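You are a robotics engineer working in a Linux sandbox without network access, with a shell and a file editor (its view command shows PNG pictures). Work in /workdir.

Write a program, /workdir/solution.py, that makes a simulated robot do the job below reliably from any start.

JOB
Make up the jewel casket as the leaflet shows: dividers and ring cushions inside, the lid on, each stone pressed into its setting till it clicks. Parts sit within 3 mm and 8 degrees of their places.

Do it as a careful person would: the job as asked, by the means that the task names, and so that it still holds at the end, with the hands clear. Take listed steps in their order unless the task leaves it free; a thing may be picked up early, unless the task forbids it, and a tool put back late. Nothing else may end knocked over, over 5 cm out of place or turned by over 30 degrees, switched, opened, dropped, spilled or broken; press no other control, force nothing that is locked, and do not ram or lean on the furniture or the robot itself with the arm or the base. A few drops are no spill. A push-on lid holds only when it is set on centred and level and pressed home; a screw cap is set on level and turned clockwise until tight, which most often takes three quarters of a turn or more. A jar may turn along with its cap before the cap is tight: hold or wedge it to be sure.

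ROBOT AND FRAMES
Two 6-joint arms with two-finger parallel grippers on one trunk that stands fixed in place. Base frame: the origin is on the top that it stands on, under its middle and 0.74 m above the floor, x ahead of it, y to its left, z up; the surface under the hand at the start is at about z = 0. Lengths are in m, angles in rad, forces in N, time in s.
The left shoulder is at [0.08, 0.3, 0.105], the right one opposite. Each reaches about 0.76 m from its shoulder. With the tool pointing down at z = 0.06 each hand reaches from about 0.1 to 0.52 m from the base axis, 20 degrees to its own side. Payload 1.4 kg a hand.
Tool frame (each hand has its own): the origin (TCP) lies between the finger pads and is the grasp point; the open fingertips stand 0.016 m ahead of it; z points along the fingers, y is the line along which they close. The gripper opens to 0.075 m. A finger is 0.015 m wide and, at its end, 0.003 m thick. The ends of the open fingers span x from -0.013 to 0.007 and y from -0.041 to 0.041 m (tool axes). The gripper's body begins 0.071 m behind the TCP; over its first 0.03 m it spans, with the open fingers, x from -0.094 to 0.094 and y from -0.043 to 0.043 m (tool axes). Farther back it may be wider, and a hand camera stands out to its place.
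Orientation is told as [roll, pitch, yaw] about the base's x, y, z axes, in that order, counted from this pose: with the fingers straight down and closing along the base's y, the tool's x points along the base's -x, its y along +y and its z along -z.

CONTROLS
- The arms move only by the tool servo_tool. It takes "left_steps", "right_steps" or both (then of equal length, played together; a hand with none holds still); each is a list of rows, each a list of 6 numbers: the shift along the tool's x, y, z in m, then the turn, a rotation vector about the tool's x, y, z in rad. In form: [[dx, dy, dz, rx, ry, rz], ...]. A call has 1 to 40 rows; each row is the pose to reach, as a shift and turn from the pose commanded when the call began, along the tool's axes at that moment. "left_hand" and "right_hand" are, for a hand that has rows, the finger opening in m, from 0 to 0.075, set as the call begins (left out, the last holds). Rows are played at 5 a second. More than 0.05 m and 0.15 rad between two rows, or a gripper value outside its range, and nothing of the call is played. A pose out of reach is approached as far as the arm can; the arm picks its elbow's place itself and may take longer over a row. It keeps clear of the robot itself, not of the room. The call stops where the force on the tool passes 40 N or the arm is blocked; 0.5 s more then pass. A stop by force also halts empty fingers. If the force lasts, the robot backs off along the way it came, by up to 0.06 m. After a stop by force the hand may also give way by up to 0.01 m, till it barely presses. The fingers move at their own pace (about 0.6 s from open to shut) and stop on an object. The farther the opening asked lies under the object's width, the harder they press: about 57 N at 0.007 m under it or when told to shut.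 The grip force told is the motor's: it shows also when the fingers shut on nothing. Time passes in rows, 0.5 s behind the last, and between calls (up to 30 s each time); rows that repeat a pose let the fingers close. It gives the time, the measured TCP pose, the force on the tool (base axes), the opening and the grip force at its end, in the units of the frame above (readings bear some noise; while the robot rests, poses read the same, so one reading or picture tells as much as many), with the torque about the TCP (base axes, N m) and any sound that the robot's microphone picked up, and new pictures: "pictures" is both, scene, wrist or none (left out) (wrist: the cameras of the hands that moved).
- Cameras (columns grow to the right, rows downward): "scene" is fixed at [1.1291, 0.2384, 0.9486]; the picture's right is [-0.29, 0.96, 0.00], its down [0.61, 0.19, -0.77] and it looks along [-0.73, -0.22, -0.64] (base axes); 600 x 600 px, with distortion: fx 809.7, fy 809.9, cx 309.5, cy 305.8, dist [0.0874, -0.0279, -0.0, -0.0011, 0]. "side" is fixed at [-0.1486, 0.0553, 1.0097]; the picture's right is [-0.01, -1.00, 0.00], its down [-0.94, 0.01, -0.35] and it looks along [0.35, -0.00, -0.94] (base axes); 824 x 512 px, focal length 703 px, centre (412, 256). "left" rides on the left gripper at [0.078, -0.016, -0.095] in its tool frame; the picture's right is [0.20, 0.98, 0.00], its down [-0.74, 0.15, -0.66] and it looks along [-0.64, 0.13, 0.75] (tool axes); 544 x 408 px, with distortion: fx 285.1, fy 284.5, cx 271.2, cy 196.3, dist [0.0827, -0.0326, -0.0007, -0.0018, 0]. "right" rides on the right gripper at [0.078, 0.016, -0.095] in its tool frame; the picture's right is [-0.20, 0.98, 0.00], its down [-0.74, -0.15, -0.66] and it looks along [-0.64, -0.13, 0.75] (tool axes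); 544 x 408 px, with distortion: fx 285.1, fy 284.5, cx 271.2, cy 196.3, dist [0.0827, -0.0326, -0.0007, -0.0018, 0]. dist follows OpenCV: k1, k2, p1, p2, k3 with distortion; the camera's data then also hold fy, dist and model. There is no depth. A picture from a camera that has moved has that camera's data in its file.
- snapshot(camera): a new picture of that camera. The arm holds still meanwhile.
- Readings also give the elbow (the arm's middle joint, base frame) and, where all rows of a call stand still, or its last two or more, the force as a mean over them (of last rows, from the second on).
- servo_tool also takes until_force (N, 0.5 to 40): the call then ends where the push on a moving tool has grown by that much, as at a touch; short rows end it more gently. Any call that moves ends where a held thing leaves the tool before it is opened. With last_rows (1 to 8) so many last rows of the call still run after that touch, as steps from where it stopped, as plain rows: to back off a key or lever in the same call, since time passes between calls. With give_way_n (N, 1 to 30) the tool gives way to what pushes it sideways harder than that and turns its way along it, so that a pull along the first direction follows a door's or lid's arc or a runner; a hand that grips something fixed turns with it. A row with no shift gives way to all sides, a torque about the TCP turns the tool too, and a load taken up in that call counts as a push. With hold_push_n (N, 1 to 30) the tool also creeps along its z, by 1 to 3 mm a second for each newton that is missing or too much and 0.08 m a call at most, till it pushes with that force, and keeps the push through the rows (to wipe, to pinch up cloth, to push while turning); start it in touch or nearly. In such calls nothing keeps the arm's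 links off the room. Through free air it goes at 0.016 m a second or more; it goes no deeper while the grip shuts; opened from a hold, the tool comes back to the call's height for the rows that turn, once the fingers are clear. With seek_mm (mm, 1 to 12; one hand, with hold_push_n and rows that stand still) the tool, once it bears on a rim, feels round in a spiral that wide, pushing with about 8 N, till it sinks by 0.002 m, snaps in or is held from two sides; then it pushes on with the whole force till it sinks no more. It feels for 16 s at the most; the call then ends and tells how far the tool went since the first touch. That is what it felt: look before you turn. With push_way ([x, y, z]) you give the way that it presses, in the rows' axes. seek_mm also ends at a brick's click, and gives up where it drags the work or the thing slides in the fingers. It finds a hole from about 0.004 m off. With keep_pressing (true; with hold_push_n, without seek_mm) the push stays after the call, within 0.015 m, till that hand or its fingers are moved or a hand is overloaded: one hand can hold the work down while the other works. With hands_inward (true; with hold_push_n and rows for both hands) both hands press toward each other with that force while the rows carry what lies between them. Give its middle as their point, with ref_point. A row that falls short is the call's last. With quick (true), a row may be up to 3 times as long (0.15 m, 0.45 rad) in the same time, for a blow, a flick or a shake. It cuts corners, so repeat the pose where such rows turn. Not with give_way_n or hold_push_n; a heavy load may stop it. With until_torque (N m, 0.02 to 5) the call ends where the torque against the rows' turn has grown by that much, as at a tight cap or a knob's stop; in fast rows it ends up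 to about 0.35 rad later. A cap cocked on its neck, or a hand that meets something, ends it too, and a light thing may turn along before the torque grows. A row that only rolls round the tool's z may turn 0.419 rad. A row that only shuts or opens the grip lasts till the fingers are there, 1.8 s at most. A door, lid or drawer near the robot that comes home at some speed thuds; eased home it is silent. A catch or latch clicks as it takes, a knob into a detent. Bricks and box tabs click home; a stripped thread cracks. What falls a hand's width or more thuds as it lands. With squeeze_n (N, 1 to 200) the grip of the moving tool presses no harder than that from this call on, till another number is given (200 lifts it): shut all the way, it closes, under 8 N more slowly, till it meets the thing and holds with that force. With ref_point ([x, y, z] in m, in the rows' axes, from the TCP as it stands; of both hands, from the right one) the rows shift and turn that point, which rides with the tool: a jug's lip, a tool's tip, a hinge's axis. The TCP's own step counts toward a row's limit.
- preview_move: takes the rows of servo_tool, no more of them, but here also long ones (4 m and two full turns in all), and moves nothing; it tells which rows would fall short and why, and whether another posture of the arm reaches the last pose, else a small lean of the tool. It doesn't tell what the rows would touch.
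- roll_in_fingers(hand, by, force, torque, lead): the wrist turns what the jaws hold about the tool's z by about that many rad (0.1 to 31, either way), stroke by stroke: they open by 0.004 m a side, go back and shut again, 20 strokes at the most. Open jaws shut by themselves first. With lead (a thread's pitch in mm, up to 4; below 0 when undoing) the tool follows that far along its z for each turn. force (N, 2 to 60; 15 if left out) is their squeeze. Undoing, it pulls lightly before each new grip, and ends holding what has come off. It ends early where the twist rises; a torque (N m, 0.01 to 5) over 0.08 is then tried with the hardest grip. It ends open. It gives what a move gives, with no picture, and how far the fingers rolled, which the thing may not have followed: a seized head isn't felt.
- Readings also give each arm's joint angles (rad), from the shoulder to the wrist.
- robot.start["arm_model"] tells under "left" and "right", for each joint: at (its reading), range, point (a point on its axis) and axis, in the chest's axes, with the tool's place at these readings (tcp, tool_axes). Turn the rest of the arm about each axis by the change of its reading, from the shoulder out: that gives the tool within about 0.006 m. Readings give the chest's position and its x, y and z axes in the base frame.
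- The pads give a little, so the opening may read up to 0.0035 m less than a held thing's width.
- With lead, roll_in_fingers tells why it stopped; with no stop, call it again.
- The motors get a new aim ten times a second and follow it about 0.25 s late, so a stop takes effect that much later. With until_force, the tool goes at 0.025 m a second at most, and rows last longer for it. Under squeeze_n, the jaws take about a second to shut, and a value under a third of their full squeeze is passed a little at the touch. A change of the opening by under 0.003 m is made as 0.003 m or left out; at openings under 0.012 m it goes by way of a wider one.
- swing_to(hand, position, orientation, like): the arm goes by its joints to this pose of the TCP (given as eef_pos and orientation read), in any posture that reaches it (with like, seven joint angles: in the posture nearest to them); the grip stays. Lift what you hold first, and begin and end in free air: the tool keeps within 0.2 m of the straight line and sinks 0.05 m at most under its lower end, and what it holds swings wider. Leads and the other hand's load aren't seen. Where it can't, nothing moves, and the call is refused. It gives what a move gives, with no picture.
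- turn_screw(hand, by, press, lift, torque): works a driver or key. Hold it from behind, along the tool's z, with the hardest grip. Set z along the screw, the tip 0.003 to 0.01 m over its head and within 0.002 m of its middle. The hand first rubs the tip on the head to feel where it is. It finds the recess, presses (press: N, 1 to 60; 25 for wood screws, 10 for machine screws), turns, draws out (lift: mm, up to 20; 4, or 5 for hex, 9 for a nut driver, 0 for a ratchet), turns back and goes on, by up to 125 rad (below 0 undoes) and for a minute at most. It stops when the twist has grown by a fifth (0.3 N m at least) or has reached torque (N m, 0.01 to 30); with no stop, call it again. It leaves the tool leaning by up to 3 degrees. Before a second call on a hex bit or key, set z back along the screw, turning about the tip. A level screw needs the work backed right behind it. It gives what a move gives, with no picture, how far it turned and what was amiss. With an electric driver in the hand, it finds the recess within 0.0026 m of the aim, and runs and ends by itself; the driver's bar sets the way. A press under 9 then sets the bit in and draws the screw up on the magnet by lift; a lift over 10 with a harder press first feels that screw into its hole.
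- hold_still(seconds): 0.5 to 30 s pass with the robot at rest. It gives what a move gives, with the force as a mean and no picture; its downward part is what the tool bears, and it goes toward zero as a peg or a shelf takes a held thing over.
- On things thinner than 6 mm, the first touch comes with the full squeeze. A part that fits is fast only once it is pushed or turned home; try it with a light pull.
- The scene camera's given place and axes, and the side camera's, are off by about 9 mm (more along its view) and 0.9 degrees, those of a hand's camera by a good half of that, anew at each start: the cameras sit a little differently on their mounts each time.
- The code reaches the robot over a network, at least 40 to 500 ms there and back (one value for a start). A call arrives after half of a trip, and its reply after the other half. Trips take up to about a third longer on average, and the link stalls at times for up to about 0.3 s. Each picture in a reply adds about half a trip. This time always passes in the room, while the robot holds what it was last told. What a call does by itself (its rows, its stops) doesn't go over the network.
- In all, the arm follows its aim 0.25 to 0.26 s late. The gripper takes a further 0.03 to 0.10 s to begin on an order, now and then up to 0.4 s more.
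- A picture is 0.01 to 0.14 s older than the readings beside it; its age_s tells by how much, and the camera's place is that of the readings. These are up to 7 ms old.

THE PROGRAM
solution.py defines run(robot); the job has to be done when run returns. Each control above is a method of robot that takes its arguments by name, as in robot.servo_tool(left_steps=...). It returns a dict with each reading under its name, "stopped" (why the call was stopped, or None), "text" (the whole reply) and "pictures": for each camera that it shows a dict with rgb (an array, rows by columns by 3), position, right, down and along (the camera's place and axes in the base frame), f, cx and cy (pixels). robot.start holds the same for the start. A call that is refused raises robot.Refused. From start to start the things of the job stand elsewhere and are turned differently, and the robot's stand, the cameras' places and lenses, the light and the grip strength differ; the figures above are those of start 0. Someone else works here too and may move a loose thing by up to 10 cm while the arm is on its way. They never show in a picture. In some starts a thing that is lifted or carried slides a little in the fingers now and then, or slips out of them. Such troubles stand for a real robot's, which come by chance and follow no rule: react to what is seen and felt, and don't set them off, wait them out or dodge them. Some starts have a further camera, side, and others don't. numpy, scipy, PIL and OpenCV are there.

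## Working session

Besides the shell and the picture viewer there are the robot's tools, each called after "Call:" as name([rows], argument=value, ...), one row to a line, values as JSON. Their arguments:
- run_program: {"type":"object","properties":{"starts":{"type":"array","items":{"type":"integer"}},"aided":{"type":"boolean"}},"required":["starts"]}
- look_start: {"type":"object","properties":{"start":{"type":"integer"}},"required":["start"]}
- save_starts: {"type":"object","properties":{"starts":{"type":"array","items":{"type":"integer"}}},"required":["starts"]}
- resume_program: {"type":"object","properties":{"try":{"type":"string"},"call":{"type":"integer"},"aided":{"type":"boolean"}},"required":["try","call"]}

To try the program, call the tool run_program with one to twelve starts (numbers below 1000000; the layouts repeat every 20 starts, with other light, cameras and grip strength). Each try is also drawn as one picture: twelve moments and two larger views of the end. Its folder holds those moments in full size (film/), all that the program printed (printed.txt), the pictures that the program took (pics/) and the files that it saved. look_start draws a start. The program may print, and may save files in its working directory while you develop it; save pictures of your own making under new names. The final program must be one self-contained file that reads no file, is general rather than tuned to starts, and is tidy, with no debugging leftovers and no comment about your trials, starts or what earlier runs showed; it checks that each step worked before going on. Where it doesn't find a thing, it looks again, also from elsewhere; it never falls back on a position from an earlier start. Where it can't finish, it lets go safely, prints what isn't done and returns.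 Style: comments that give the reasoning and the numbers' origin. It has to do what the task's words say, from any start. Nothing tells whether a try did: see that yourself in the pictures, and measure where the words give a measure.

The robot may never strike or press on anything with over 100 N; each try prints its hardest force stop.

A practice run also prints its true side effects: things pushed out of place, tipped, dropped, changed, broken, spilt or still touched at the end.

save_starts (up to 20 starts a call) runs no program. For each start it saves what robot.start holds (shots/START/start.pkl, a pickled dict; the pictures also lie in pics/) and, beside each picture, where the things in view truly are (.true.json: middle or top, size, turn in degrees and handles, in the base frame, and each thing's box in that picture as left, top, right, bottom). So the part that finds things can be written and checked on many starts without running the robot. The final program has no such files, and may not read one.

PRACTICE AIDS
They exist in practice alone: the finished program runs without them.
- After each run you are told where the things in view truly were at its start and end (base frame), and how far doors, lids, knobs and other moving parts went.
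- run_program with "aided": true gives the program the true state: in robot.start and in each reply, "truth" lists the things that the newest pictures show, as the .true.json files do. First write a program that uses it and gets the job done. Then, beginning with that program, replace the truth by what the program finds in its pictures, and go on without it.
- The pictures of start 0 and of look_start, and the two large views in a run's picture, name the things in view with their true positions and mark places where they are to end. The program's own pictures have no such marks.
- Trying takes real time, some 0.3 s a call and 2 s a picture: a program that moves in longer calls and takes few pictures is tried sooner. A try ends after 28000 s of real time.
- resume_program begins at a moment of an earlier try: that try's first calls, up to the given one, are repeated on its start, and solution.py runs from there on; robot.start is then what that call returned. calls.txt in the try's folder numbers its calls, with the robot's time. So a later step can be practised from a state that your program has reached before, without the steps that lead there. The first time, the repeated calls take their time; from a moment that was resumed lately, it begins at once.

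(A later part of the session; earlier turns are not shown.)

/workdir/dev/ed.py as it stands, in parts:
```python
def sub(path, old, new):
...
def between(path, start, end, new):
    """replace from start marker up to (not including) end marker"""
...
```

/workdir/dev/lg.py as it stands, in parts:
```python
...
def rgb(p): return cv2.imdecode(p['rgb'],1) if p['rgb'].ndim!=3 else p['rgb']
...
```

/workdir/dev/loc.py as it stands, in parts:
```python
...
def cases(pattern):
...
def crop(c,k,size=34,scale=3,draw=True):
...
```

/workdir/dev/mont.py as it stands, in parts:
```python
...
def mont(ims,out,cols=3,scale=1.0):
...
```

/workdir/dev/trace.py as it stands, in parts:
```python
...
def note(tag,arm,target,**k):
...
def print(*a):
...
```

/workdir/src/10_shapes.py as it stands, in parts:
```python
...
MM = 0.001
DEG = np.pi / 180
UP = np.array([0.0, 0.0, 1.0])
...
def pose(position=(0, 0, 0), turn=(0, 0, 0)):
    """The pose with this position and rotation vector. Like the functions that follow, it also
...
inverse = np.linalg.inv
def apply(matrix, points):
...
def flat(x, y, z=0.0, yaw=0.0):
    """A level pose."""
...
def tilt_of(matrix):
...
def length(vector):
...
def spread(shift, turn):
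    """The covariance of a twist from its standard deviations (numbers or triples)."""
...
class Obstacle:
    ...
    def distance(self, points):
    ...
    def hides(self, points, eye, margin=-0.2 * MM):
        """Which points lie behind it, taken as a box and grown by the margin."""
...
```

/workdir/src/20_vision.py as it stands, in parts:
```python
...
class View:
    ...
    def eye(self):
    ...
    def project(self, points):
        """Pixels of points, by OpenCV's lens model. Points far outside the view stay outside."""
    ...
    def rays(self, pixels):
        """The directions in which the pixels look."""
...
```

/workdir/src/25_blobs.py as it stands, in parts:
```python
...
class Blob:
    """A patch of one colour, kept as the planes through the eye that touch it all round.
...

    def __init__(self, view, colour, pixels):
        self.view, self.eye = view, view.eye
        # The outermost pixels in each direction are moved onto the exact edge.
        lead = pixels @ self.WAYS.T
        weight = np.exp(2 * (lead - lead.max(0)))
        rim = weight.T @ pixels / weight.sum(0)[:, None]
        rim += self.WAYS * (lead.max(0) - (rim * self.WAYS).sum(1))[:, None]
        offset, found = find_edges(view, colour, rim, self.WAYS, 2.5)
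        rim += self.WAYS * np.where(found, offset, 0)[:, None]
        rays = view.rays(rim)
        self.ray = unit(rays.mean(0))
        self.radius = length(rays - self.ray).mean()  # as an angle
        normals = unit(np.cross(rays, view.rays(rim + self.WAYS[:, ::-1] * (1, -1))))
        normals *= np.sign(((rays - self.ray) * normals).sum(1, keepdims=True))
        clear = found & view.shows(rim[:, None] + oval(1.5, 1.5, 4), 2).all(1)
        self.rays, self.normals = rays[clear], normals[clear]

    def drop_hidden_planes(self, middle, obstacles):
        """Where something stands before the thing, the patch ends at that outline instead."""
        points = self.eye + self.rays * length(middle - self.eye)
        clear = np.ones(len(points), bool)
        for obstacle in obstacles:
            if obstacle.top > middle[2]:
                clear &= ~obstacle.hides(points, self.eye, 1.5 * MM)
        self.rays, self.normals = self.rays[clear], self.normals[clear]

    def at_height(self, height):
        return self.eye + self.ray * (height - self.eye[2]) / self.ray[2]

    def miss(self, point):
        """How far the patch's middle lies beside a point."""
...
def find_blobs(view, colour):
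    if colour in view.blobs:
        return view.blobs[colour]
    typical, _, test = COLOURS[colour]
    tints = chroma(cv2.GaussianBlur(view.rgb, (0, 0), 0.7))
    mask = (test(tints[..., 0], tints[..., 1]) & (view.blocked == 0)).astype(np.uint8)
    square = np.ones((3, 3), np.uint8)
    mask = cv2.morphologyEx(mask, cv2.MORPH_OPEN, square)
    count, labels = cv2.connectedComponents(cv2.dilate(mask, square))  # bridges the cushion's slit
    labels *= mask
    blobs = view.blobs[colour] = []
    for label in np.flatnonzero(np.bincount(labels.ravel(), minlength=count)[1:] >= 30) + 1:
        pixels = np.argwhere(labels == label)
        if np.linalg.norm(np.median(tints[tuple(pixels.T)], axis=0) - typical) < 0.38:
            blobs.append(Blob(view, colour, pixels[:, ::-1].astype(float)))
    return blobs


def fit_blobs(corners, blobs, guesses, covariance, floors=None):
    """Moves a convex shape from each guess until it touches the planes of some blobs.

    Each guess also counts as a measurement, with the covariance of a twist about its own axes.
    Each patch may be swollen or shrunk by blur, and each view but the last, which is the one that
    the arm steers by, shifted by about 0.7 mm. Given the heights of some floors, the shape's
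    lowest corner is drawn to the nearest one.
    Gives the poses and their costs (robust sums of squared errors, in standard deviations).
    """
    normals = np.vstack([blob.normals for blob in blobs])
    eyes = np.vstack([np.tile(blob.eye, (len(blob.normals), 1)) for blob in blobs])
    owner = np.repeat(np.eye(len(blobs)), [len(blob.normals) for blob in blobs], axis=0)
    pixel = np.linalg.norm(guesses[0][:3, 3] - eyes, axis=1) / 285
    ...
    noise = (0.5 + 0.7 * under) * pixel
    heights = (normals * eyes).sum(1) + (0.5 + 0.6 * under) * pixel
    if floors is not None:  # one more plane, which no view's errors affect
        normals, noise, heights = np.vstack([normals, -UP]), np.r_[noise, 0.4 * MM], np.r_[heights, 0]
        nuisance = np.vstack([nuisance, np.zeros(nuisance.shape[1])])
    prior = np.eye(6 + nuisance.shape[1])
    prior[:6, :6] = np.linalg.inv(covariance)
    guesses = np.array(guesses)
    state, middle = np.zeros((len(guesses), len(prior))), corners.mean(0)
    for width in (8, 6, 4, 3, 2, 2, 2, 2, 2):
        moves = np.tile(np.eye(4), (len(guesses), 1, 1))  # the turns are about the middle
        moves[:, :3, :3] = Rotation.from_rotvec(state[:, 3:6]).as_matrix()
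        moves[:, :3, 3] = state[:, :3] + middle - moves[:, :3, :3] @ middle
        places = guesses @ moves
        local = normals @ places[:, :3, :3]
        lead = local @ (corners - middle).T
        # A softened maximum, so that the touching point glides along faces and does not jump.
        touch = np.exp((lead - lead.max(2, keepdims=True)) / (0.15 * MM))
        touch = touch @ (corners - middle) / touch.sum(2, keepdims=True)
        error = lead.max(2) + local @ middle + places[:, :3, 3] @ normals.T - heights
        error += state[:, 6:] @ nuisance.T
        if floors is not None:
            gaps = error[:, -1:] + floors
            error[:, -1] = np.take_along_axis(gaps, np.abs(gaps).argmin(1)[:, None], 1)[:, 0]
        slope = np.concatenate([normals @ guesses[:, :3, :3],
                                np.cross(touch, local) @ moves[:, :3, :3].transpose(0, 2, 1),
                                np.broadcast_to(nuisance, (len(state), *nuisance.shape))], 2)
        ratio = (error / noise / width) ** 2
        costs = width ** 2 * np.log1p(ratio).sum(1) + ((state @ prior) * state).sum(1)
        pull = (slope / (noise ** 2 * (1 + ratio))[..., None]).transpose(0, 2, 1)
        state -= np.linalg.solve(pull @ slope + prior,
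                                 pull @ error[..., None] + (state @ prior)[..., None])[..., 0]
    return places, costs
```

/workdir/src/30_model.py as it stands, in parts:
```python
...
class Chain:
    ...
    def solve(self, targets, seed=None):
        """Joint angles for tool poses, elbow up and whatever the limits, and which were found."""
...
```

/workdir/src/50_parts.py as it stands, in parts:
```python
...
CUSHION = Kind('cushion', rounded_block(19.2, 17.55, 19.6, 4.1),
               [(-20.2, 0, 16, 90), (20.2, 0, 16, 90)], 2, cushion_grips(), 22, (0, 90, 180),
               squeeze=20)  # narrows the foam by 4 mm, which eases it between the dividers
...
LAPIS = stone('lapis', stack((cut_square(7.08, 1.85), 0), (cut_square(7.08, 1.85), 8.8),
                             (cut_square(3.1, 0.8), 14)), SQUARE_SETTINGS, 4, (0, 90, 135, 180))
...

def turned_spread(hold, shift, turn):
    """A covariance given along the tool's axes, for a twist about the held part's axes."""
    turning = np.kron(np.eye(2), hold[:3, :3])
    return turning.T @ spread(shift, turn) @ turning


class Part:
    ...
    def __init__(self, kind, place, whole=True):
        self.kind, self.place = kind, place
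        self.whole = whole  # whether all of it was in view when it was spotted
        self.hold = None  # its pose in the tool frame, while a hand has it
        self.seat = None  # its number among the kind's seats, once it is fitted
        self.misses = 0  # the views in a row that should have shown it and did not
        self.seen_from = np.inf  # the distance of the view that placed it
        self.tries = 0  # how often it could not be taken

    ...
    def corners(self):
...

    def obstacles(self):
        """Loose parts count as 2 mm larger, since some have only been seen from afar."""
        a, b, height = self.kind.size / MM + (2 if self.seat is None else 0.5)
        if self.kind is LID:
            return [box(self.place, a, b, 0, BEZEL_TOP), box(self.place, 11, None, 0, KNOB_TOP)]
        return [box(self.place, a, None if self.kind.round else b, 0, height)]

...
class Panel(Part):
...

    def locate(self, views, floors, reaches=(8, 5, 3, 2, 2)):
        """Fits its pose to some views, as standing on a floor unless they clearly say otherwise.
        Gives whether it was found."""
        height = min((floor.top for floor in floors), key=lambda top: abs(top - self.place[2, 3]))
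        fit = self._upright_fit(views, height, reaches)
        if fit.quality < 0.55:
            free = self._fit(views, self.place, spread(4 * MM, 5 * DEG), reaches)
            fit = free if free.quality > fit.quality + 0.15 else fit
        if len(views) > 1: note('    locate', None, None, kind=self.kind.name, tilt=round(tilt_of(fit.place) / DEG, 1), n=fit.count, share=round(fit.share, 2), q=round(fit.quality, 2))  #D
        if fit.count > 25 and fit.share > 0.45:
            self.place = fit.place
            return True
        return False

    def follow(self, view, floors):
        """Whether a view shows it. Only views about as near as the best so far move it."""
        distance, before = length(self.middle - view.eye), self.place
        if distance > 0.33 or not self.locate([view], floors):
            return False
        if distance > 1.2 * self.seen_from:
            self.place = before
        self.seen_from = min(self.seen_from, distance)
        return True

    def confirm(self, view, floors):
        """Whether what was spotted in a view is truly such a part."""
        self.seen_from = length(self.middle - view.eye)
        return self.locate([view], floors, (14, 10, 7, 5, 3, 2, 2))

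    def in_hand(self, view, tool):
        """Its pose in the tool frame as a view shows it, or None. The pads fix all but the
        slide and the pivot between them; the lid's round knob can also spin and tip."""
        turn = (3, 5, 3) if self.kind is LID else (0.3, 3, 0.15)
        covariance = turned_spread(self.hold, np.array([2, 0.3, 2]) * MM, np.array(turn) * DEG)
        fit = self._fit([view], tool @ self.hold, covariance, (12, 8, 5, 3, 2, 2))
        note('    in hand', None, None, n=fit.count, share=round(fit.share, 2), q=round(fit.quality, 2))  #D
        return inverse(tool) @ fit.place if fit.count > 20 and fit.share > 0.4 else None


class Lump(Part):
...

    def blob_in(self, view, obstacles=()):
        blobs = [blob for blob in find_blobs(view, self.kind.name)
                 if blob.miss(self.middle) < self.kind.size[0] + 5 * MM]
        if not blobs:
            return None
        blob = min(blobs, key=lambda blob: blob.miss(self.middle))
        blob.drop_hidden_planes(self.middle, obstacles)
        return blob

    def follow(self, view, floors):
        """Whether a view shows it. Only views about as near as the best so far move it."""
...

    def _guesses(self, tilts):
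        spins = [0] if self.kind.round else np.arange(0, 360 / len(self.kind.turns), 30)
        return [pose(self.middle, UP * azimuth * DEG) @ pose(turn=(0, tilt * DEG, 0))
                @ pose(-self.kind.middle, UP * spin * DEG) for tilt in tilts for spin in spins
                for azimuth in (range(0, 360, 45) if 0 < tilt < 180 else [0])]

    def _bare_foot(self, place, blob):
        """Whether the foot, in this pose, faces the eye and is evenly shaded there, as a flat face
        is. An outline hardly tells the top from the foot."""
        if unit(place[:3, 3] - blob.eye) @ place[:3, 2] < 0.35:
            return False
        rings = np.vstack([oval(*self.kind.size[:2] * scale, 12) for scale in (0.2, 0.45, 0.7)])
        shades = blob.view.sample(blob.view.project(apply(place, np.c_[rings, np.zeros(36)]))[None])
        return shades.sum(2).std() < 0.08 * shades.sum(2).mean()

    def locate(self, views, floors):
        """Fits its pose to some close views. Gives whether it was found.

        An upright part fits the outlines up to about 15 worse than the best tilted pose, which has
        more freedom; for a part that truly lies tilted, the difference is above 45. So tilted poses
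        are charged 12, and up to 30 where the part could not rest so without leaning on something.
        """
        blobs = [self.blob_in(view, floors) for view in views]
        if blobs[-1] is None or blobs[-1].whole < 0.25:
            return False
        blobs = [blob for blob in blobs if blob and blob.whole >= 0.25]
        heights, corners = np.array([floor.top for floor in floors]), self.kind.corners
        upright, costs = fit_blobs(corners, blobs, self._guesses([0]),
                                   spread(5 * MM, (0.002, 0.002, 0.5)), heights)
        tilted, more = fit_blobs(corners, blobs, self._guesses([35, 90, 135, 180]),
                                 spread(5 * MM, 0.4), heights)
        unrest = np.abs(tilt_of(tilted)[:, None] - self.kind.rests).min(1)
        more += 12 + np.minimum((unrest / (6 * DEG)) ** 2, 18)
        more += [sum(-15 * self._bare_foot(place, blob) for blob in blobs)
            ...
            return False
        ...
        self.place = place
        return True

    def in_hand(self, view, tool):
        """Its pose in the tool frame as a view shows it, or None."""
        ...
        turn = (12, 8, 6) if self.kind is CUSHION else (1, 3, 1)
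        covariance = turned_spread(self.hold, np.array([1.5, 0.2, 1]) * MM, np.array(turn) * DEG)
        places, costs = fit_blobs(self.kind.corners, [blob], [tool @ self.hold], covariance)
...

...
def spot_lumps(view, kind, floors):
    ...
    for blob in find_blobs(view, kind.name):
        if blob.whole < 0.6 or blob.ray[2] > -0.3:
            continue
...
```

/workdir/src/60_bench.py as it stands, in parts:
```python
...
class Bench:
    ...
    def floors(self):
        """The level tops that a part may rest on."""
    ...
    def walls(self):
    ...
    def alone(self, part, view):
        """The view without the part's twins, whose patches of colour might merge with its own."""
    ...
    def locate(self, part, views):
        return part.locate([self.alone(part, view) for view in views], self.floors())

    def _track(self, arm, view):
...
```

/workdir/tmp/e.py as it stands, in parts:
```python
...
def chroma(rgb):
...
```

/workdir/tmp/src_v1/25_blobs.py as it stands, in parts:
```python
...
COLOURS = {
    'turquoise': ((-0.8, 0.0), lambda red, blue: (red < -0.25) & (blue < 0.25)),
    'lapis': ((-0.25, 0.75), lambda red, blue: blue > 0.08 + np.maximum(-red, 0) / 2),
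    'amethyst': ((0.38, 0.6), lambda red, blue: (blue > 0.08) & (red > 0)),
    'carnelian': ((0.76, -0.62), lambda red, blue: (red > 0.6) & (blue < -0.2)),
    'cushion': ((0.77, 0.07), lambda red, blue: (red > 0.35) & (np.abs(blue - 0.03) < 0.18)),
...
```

View /workdir/tmp/m.png

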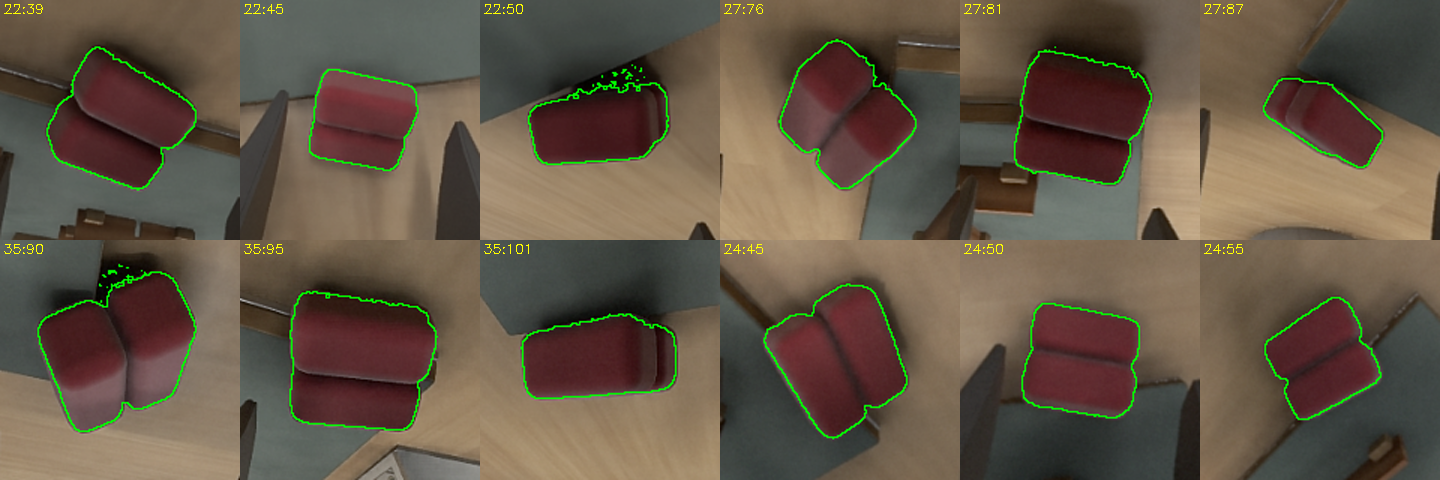

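```bash
cd /workdir; cat > tmp/b2.py <<'E'
import sys; sys.path.insert(0,'/workdir/dev')
from loc import *
ims=[]
for pat in ('013_start4','018_start24'):
    for c in cases(pat):
        if c['kind'] is LAPIS and c['tilt']>100:
            for k,v in enumerate(c['views'][:3]):
                if len(ims)>=12: break
                px=v.project(c['true']+UP*.007).astype(int); col=v.rgb[px[1]-1:px[1]+2,px[0]-1:px[0]+2].mean((0,1)); print(c['idx'][k],col.round(),chroma(col).round(2),len(find_blobs(v,'lapis')),end='; ')
                t=chroma(cv2.GaussianBlur(v.rgb,(0,0),.7)); m=COLOURS['lapis'][2](t[...,0],t[...,1])
                e=(cv2.dilate(m.astype(np.uint8),np.ones((3,3)))>0)&~m; v.rgb[e]=(0,255,0)
                ims.append(crop(c,k,28,3,False))
mont(ims,'/workdir/tmp/m.png',6)
E
python3 tmp/b2.py
```

```text
935 [ 35.  48. 112.] [-0.27  0.78] 1; 940 [225. 225. 243.] [0.   0.07] 0; 950 [ 56.  63. 107.] [-0.11  0.49] 1; 955 [ 18.  37. 103.] [-0.56  0.93] 1; 1146 [160. 164. 183.] [-0.02  0.11] 1; 1157 [28. 41. 97.] [-0.31  0.78] 2; 1162 [ 83.  89. 138.] [-0.06  0.42] 0; 1172 [ 32.  46. 110.] [-0.32  0.79] 2; 1177 [ 57.  64. 113.] [-0.1   0.54] 1; 77 [33. 43. 93.] [-0.22  0.71] 2; 82 [31. 41. 93.] [-0.24  0.73] 4; 87 [ 25.  41. 108.] [-0.41  0.88] 2; 
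```

View /workdir/tmp/m.png

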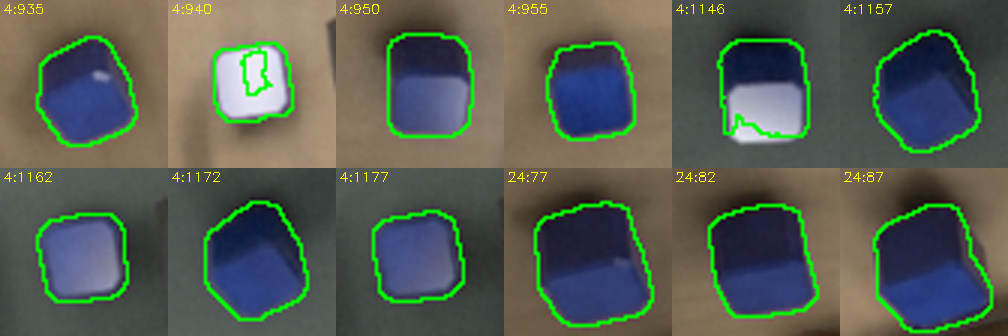

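```bash
cd /workdir; cat > tmp/e.py <<'E'
import sys; sys.path.insert(0,'/workdir/dev')
from ed import *
sub(25,"""    def __init__(self, view, colour, pixels):
        self.view, self.eye = view, view.eye
""","""    def __init__(self, view, colour, pixels, vivid):
        self.view, self.eye = view, view.eye
        self.vivid = vivid  # whether its colour leaves no doubt; glare can bleach it
""")
between(25,"    def drop_hidden_planes(","    def at_height",'''    def before(self, obstacles, middle):
        """The blob without the planes where its patch ends at something that stands before it."""
        points = self.eye + self.rays * length(middle - self.eye)
        clear = np.ones(len(points), bool)
        for obstacle in obstacles:
            if obstacle.top > middle[2]:
                clear &= ~obstacle.hides(points, self.eye, 1.5 * MM)
        other = copy.copy(self)
        other.rays, other.normals = self.rays[clear], self.normals[clear]
        return other

''')
sub(25,"""        if np.linalg.norm(np.median(tints[tuple(pixels.T)], axis=0) - typical) < 0.38:
            blobs.append(Blob(view, colour, pixels[:, ::-1].astype(float)))
    return blobs
""","""        vivid = length(np.median(tints[tuple(pixels.T)], axis=0) - typical) < 0.38
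        blobs.append(Blob(view, colour, pixels[:, ::-1].astype(float), vivid))
    return blobs


def crossing(blobs, near):
    \"\"\"The point that best lies behind the middles of all blobs; along a single one, near decides.\"\"\"
    across = np.array([np.eye(3) - np.outer(blob.ray, blob.ray) for blob in blobs])
    pull = sum(part @ (blob.eye - near) for part, blob in zip(across, blobs))
    return near + np.linalg.solve(across.sum(0) + 0.01 * np.eye(3), pull)
""")
sub(25,"""    Each guess also counts as a measurement, with the covariance of a twist about its own axes.
""","""    Each guess also counts as a measurement, with the covariance of a shift of the shape's middle
    and of a turn about it, both along the bench's axes.
""")
between(25,"    state, middle = np.zeros(","        ratio = (error",'''    state, middle = np.zeros((len(guesses), len(prior))), corners.mean(0)
    for width in (8, 6, 4, 3, 2, 2, 2, 2, 2):
        places = pose(turn=state[:, 3:6]) @ guesses
        middles = apply(guesses, middle) + state[:, :3]
        places[:, :3, 3] += middles - apply(places, middle)
        arms = (corners - middle) @ places[:, :3, :3].swapaxes(1, 2)
        lead = normals @ arms.swapaxes(1, 2)
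        # A softened maximum, so that the touching point glides along faces and does not jump.
        touch = np.exp((lead - lead.max(2, keepdims=True)) / (0.15 * MM))
        touch = touch @ arms / touch.sum(2, keepdims=True)
        error = lead.max(2) + middles @ normals.T - heights + state[:, 6:] @ nuisance.T
        if floors is not None:
            gaps = error[:, -1:] + floors
            error[:, -1] = np.take_along_axis(gaps, np.abs(gaps).argmin(1)[:, None], 1)[:, 0]
        slope = np.concatenate([np.broadcast_to(normals, touch.shape), np.cross(touch, normals),
                                np.broadcast_to(nuisance, (len(state), *nuisance.shape))], 2)
''')
between(50,"    def blob_in(self","    def follow(self, view, floors):\n        \"\"\"Whether a view shows it. Only views about as near as the best so far move it.\"\"\"\n        blob",'''    def blob_in(self, view):
        size = self.kind.radius / length(self.middle - view.eye)
        blobs = [blob for blob in find_blobs(view, self.kind.name)
                 if blob.miss(self.middle) < self.kind.size[0] + 5 * MM
                 and (blob.vivid or 0.7 < blob.radius / size < 1.3)]
        return min(blobs, key=lambda blob: blob.miss(self.middle), default=None)

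''')
between(50,"    def _guesses(self, tilts):","    def _bare_foot",'''    def _guesses(self, middles, tilts):
        """Poses with these middles and tilts, tipped every way over each of its sides."""
        spins = [0] if self.kind.round else range(0, 360 // len(self.kind.turns), 90)
        return [pose(middle, UP * azimuth * DEG) @ pose(turn=(0, tilt, 0))
                @ pose(-self.kind.middle, UP * spin * DEG)
                for middle in middles for tilt in tilts for spin in spins
                for azimuth in (range(0, 360, 45) if 0 < tilt < np.pi else [0, 30, 60])]

    def _unlikeliness(self, places, floors, neighbours):
        """What poses cost beyond their fit. Any pose but the upright one is charged 12, about what
        it gains on the outlines by having more freedom. A pose is charged 45 more if it would fall:
        it has to lie at rest on the floor under its middle, or else lean on something."""
        kind = self.kind
        skin = apply(places, np.vstack([kind.corners * (scale, scale, 1) for scale in (1, 0.5, 0)]))
        lowest, tilts = skin[..., 2].min(1), tilt_of(places)
        below = apply(places, kind.middle) * (1, 1, 0) + np.outer(lowest, UP)
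        borne = np.any([(np.abs(floor.top - lowest) < 2 * MM) & (floor.distance(below) < 2 * MM)
                        for floor in floors], 0)
        resting = borne & (np.abs(tilts[:, None] - kind.rests).min(1) < 5 * DEG)
        gaps = np.min([np.where(thing.top > lowest + 3 * MM, thing.distance(skin).min(1), np.inf)
                       for thing in floors + neighbours
                       if thing.distance(self.middle) < 3 * kind.radius or thing is floors[0]], 0)
        possible = (resting | (gaps < 2.5 * MM) & (tilts > 5 * DEG)) & (gaps > -4 * MM)
        return 12 * (tilts > DEG) + 45 * ~possible + 20 * (kind is CUSHION) * (tilts > 60 * DEG)

''')
between(50,'    def locate(self, views, floors):\n        """Fits its pose to some close',"    def in_hand(self, view, tool):\n        \"\"\"Its pose in the tool frame as a view shows it, or None.\"\"\"\n        blob",'''    def locate(self, views, floors, neighbours):
        """Fits its pose to some close views, starting from every way it might lie. Gives whether
        it was found; it is sure if no pose with another side up fits nearly as well."""
        kind, blobs = self.kind, [self.blob_in(view) for view in views]
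        if blobs[-1] is None:
            return False
        middle = crossing([blob for blob in blobs if blob], self.middle)
        blobs = [blob.before(floors, middle) for blob in blobs if blob]
        if blobs[-1].whole < 0.25:
            return False
        blobs = [blob for blob in blobs if blob.whole >= 0.25]
        heights = np.unique([floor.top for floor in floors if floor.distance(middle) < 4 * kind.radius]
                            + [0])
        middles = [middle] if len(blobs) > 1 else [blobs[0].at_height(height + kind.middle[2])
                                                   for height in heights]
        fits = [fit_blobs(kind.corners, blobs, self._guesses(middles, tilts), spread(5 * MM, turn), heights)
                for tilts, turn in ((kind.rests, (0.002, 0.002, 0.5)), (np.array([30, 140]) * DEG, 0.4))]
        places, costs = (np.concatenate(column) for column in zip(*fits))
        costs += self._unlikeliness(places, floors, neighbours)
        costs -= [15 * sum(self._bare_foot(place, blob) for blob in blobs) for place in places]
        place = places[costs.argmin()]
        rival = costs[places[:, :3, 2] @ place[:3, 2] < np.cos(25 * DEG)].min()
        note('    locate', None, None, kind=self.kind.name, planes=[len(b.normals) for b in blobs], cost=round(costs.min()), margin=round(rival - costs.min()), tilt=round(tilt_of(place) / DEG))  #D
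        if costs.min() > 3 * sum(len(blob.normals) for blob in blobs) + 20:
            return False
        if kind.round and tilt_of(place) > 5 * DEG:  # lets its y, where the pads go, lie level
            place = place @ flat(0, 0, 0, np.arctan2(place[2, 1], place[2, 0]))
        self.place, self.sure = place, rival > costs.min() + 20
        return True

''')
sub(50,"        covariance = turned_spread(self.hold, np.array([1.5, 0.2, 1]) * MM, np.array(turn) * DEG)","        covariance = turned_spread(inverse(tool), np.array([1.5, 0.2, 1]) * MM, np.array(turn) * DEG)")
sub(50,"""def turned_spread(hold, shift, turn):
    \"\"\"A covariance given along the tool's axes, for a twist about the held part's axes.\"\"\"
    turning = np.kron(np.eye(2), hold[:3, :3])""","""def turned_spread(frame, shift, turn):
    \"\"\"A covariance given along the tool's axes, for the axes of a pose in the tool frame.\"\"\"
    turning = np.kron(np.eye(2), frame[:3, :3])""")
sub(50,"        if blob.whole < 0.6 or blob.ray[2] > -0.3:","        if not blob.vivid or blob.whole < 0.6 or blob.ray[2] > -0.3:")
sub(50,"        self.tries = 0  #","        self.sure = True  # which way up it lies\n        self.tries = 0  #")
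sub(50,"    def locate(self, views, floors, reaches=(8, 5, 3, 2, 2)):","    def locate(self, views, floors, neighbours=(), reaches=(8, 5, 3, 2, 2)):")
sub(50,"return self.locate([view], floors, (14, 10, 7, 5, 3, 2, 2))","return self.locate([view], floors, reaches=(14, 10, 7, 5, 3, 2, 2))")
sub(60,"""        return part.locate([self.alone(part, view) for view in views], self.floors())
""","""        neighbours = self.walls() + self.clips + [
            obstacle for other in self.parts if other is not part for obstacle in other.obstacles(0)]
        return part.locate([self.alone(part, view) for view in views], self.floors(), neighbours)
""")
sub(50,"""    def obstacles(self):
        \"\"\"Loose parts count as 2 mm larger, since some have only been seen from afar.\"\"\"
        a, b, height = self.kind.size / MM + (2 if self.seat is None else 0.5)
""","""    def obstacles(self, doubt=2):
        \"\"\"Loose parts count as 2 mm larger, since some have only been seen from afar.\"\"\"
        a, b, height = self.kind.size / MM + (doubt if self.seat is None else 0.5)
""")
E
python3 tmp/e.py; time ALL=1 python3 dev/loc.py 018 | sed 's/, /,/g'
```

```text
  18/20 47 amet T90  90 [36] 19 32| 90 [36,36] 48 74| 90 [36,36,36] 55 86 [-1  0  0]
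X 18/22 39 cush T41  32 [31] 99 21|NO 32 |NO 32 [31,28] 394 101 [  0 -22  -1]
  18/22 72 turq T90  90 [36] 15 10| 90 [36,36] 24 52| 90 [36,36,36] 29 69 [0 0 0]
  18/24 45 cush T30  30 [27] 21 19| 30 [36,35] 49 20| 30 [36,35,31] 76 20 [ 1  0 -1]
  18/24 61 carn T90  90 [34] 34 0| 78 [34,36] 121 3| 87 [34,36,27] 113 53 [-2  0  0]
  18/24 77 lapi T180 180 [36] 13 15|180 [36,36] 21 28|180 [36,36,35] 21 90 [0 1 0]
  18/26 40 carn T90 139 [36] 27 7| 86 [36,28] 50 13| 88 [36,28,29] 68 17 [0 0 0]
  18/27 60 turq T90  90 [36] 24 19| 90 [36,36] 54 21| 90 [36,36,36] 64 33 [0 1 0]
X 18/27 76 cush T35 NO  0 [18] 160 5|NO  0 [18,32] 283 4|NO  0  [  0 -12  -8]
  18/27 93 cush T15  17 [35] 41 27| 16 [35,36] 42 61| 15 [35,36,34] 111 21 [-1 -1  0]
  18/30 42 turq T90  90 [36] 16 3| 90 [36,36] 31 3| 90 [36,36,36] 42 63 [0 1 0]
  18/30 57 amet T136 135 [36] 25 39|130 [36,36] 26 71|132 [36,36,36] 41 125 [-1  0  0]
  18/31 46 carn T90  91 [34] 31 1| 90 [34,27] 73 2| 88 [34,27,36] 90 21 [0 0 0]
  18/32 41 cush T21  19 [30] 26 22| 20 [36,35] 36 21| 20 [36,35,34] 51 21 [-1  0  0]
X 18/32 58 carn T44 136 [36] 19 3|136 [36,33] 33 0| 41 [36,33,28] 49 37 [0 0 1]
  18/35 39 carn T90  90 [36] 34 5| 90 [36,36] 65 23| 89 [36,36,32] 89 103 [0 2 0]
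  18/35 72 carn T90  90 [36] 18 1| 90 [36,36] 30 46| 89 [36,36,36] 73 56 [1 0 0]
X 18/35 90 cush T31 NO  0 |NO  0 [19,31] 424 20|NO  0 [19,31,23] 794 9 [ 9 -1 -8]
X 18/38 39 carn T90  90 [36] 29 3|100 [36,32] 80 2| 90 [36,32,36] 96 49 [-1  1  0]
  18/38 58 cush T15  15 [29] 23 21| 15 [35,36] 31 21| 14 [35,36,36] 44 21 [ 0 -1  0]
  18/39 43 turq T90  90 [36] 31 1| 90 [36,36] 46 4| 90 [36,36,27] 57 22 [-1  0  0]
  18/39 63 turq T132 135 [36] 23 23|131 [36,36] 24 67|131 [36,36,26] 26 96 [0 0 0]
44 cases 5 bad
real	0m15.586s
user	0m15.497s
sys	0m0.486s
```

```bash
cd /workdir && wc src/* && cat dev/build.sh
```

```text
   269   1628  11248 src/10_shapes.py
   297   1956  14895 src/20_vision.py
   149   1034   7728 src/25_blobs.py
   179   1143   9358 src/30_model.py
   337   2048  17272 src/40_arm.py
   366   2792  20288 src/50_parts.py
   308   1805  15572 src/60_bench.py
   198   1526  11883 src/70_planner.py
   297   1686  14333 src/80_job.py
  2400  15618 122577 total
#!/bin/bash
# usage: build.sh [dev tail file]; none -> final
cd /workdir
if [ -z "$1" ]; then cat src/[0-9]*.py | grep -v '  #D$' > solution.py; else cat src/[0-9]*.py dev/trace.py dev/$1.py > solution.py; fi
python3 -m py_compile solution.py && wc -l solution.py
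```

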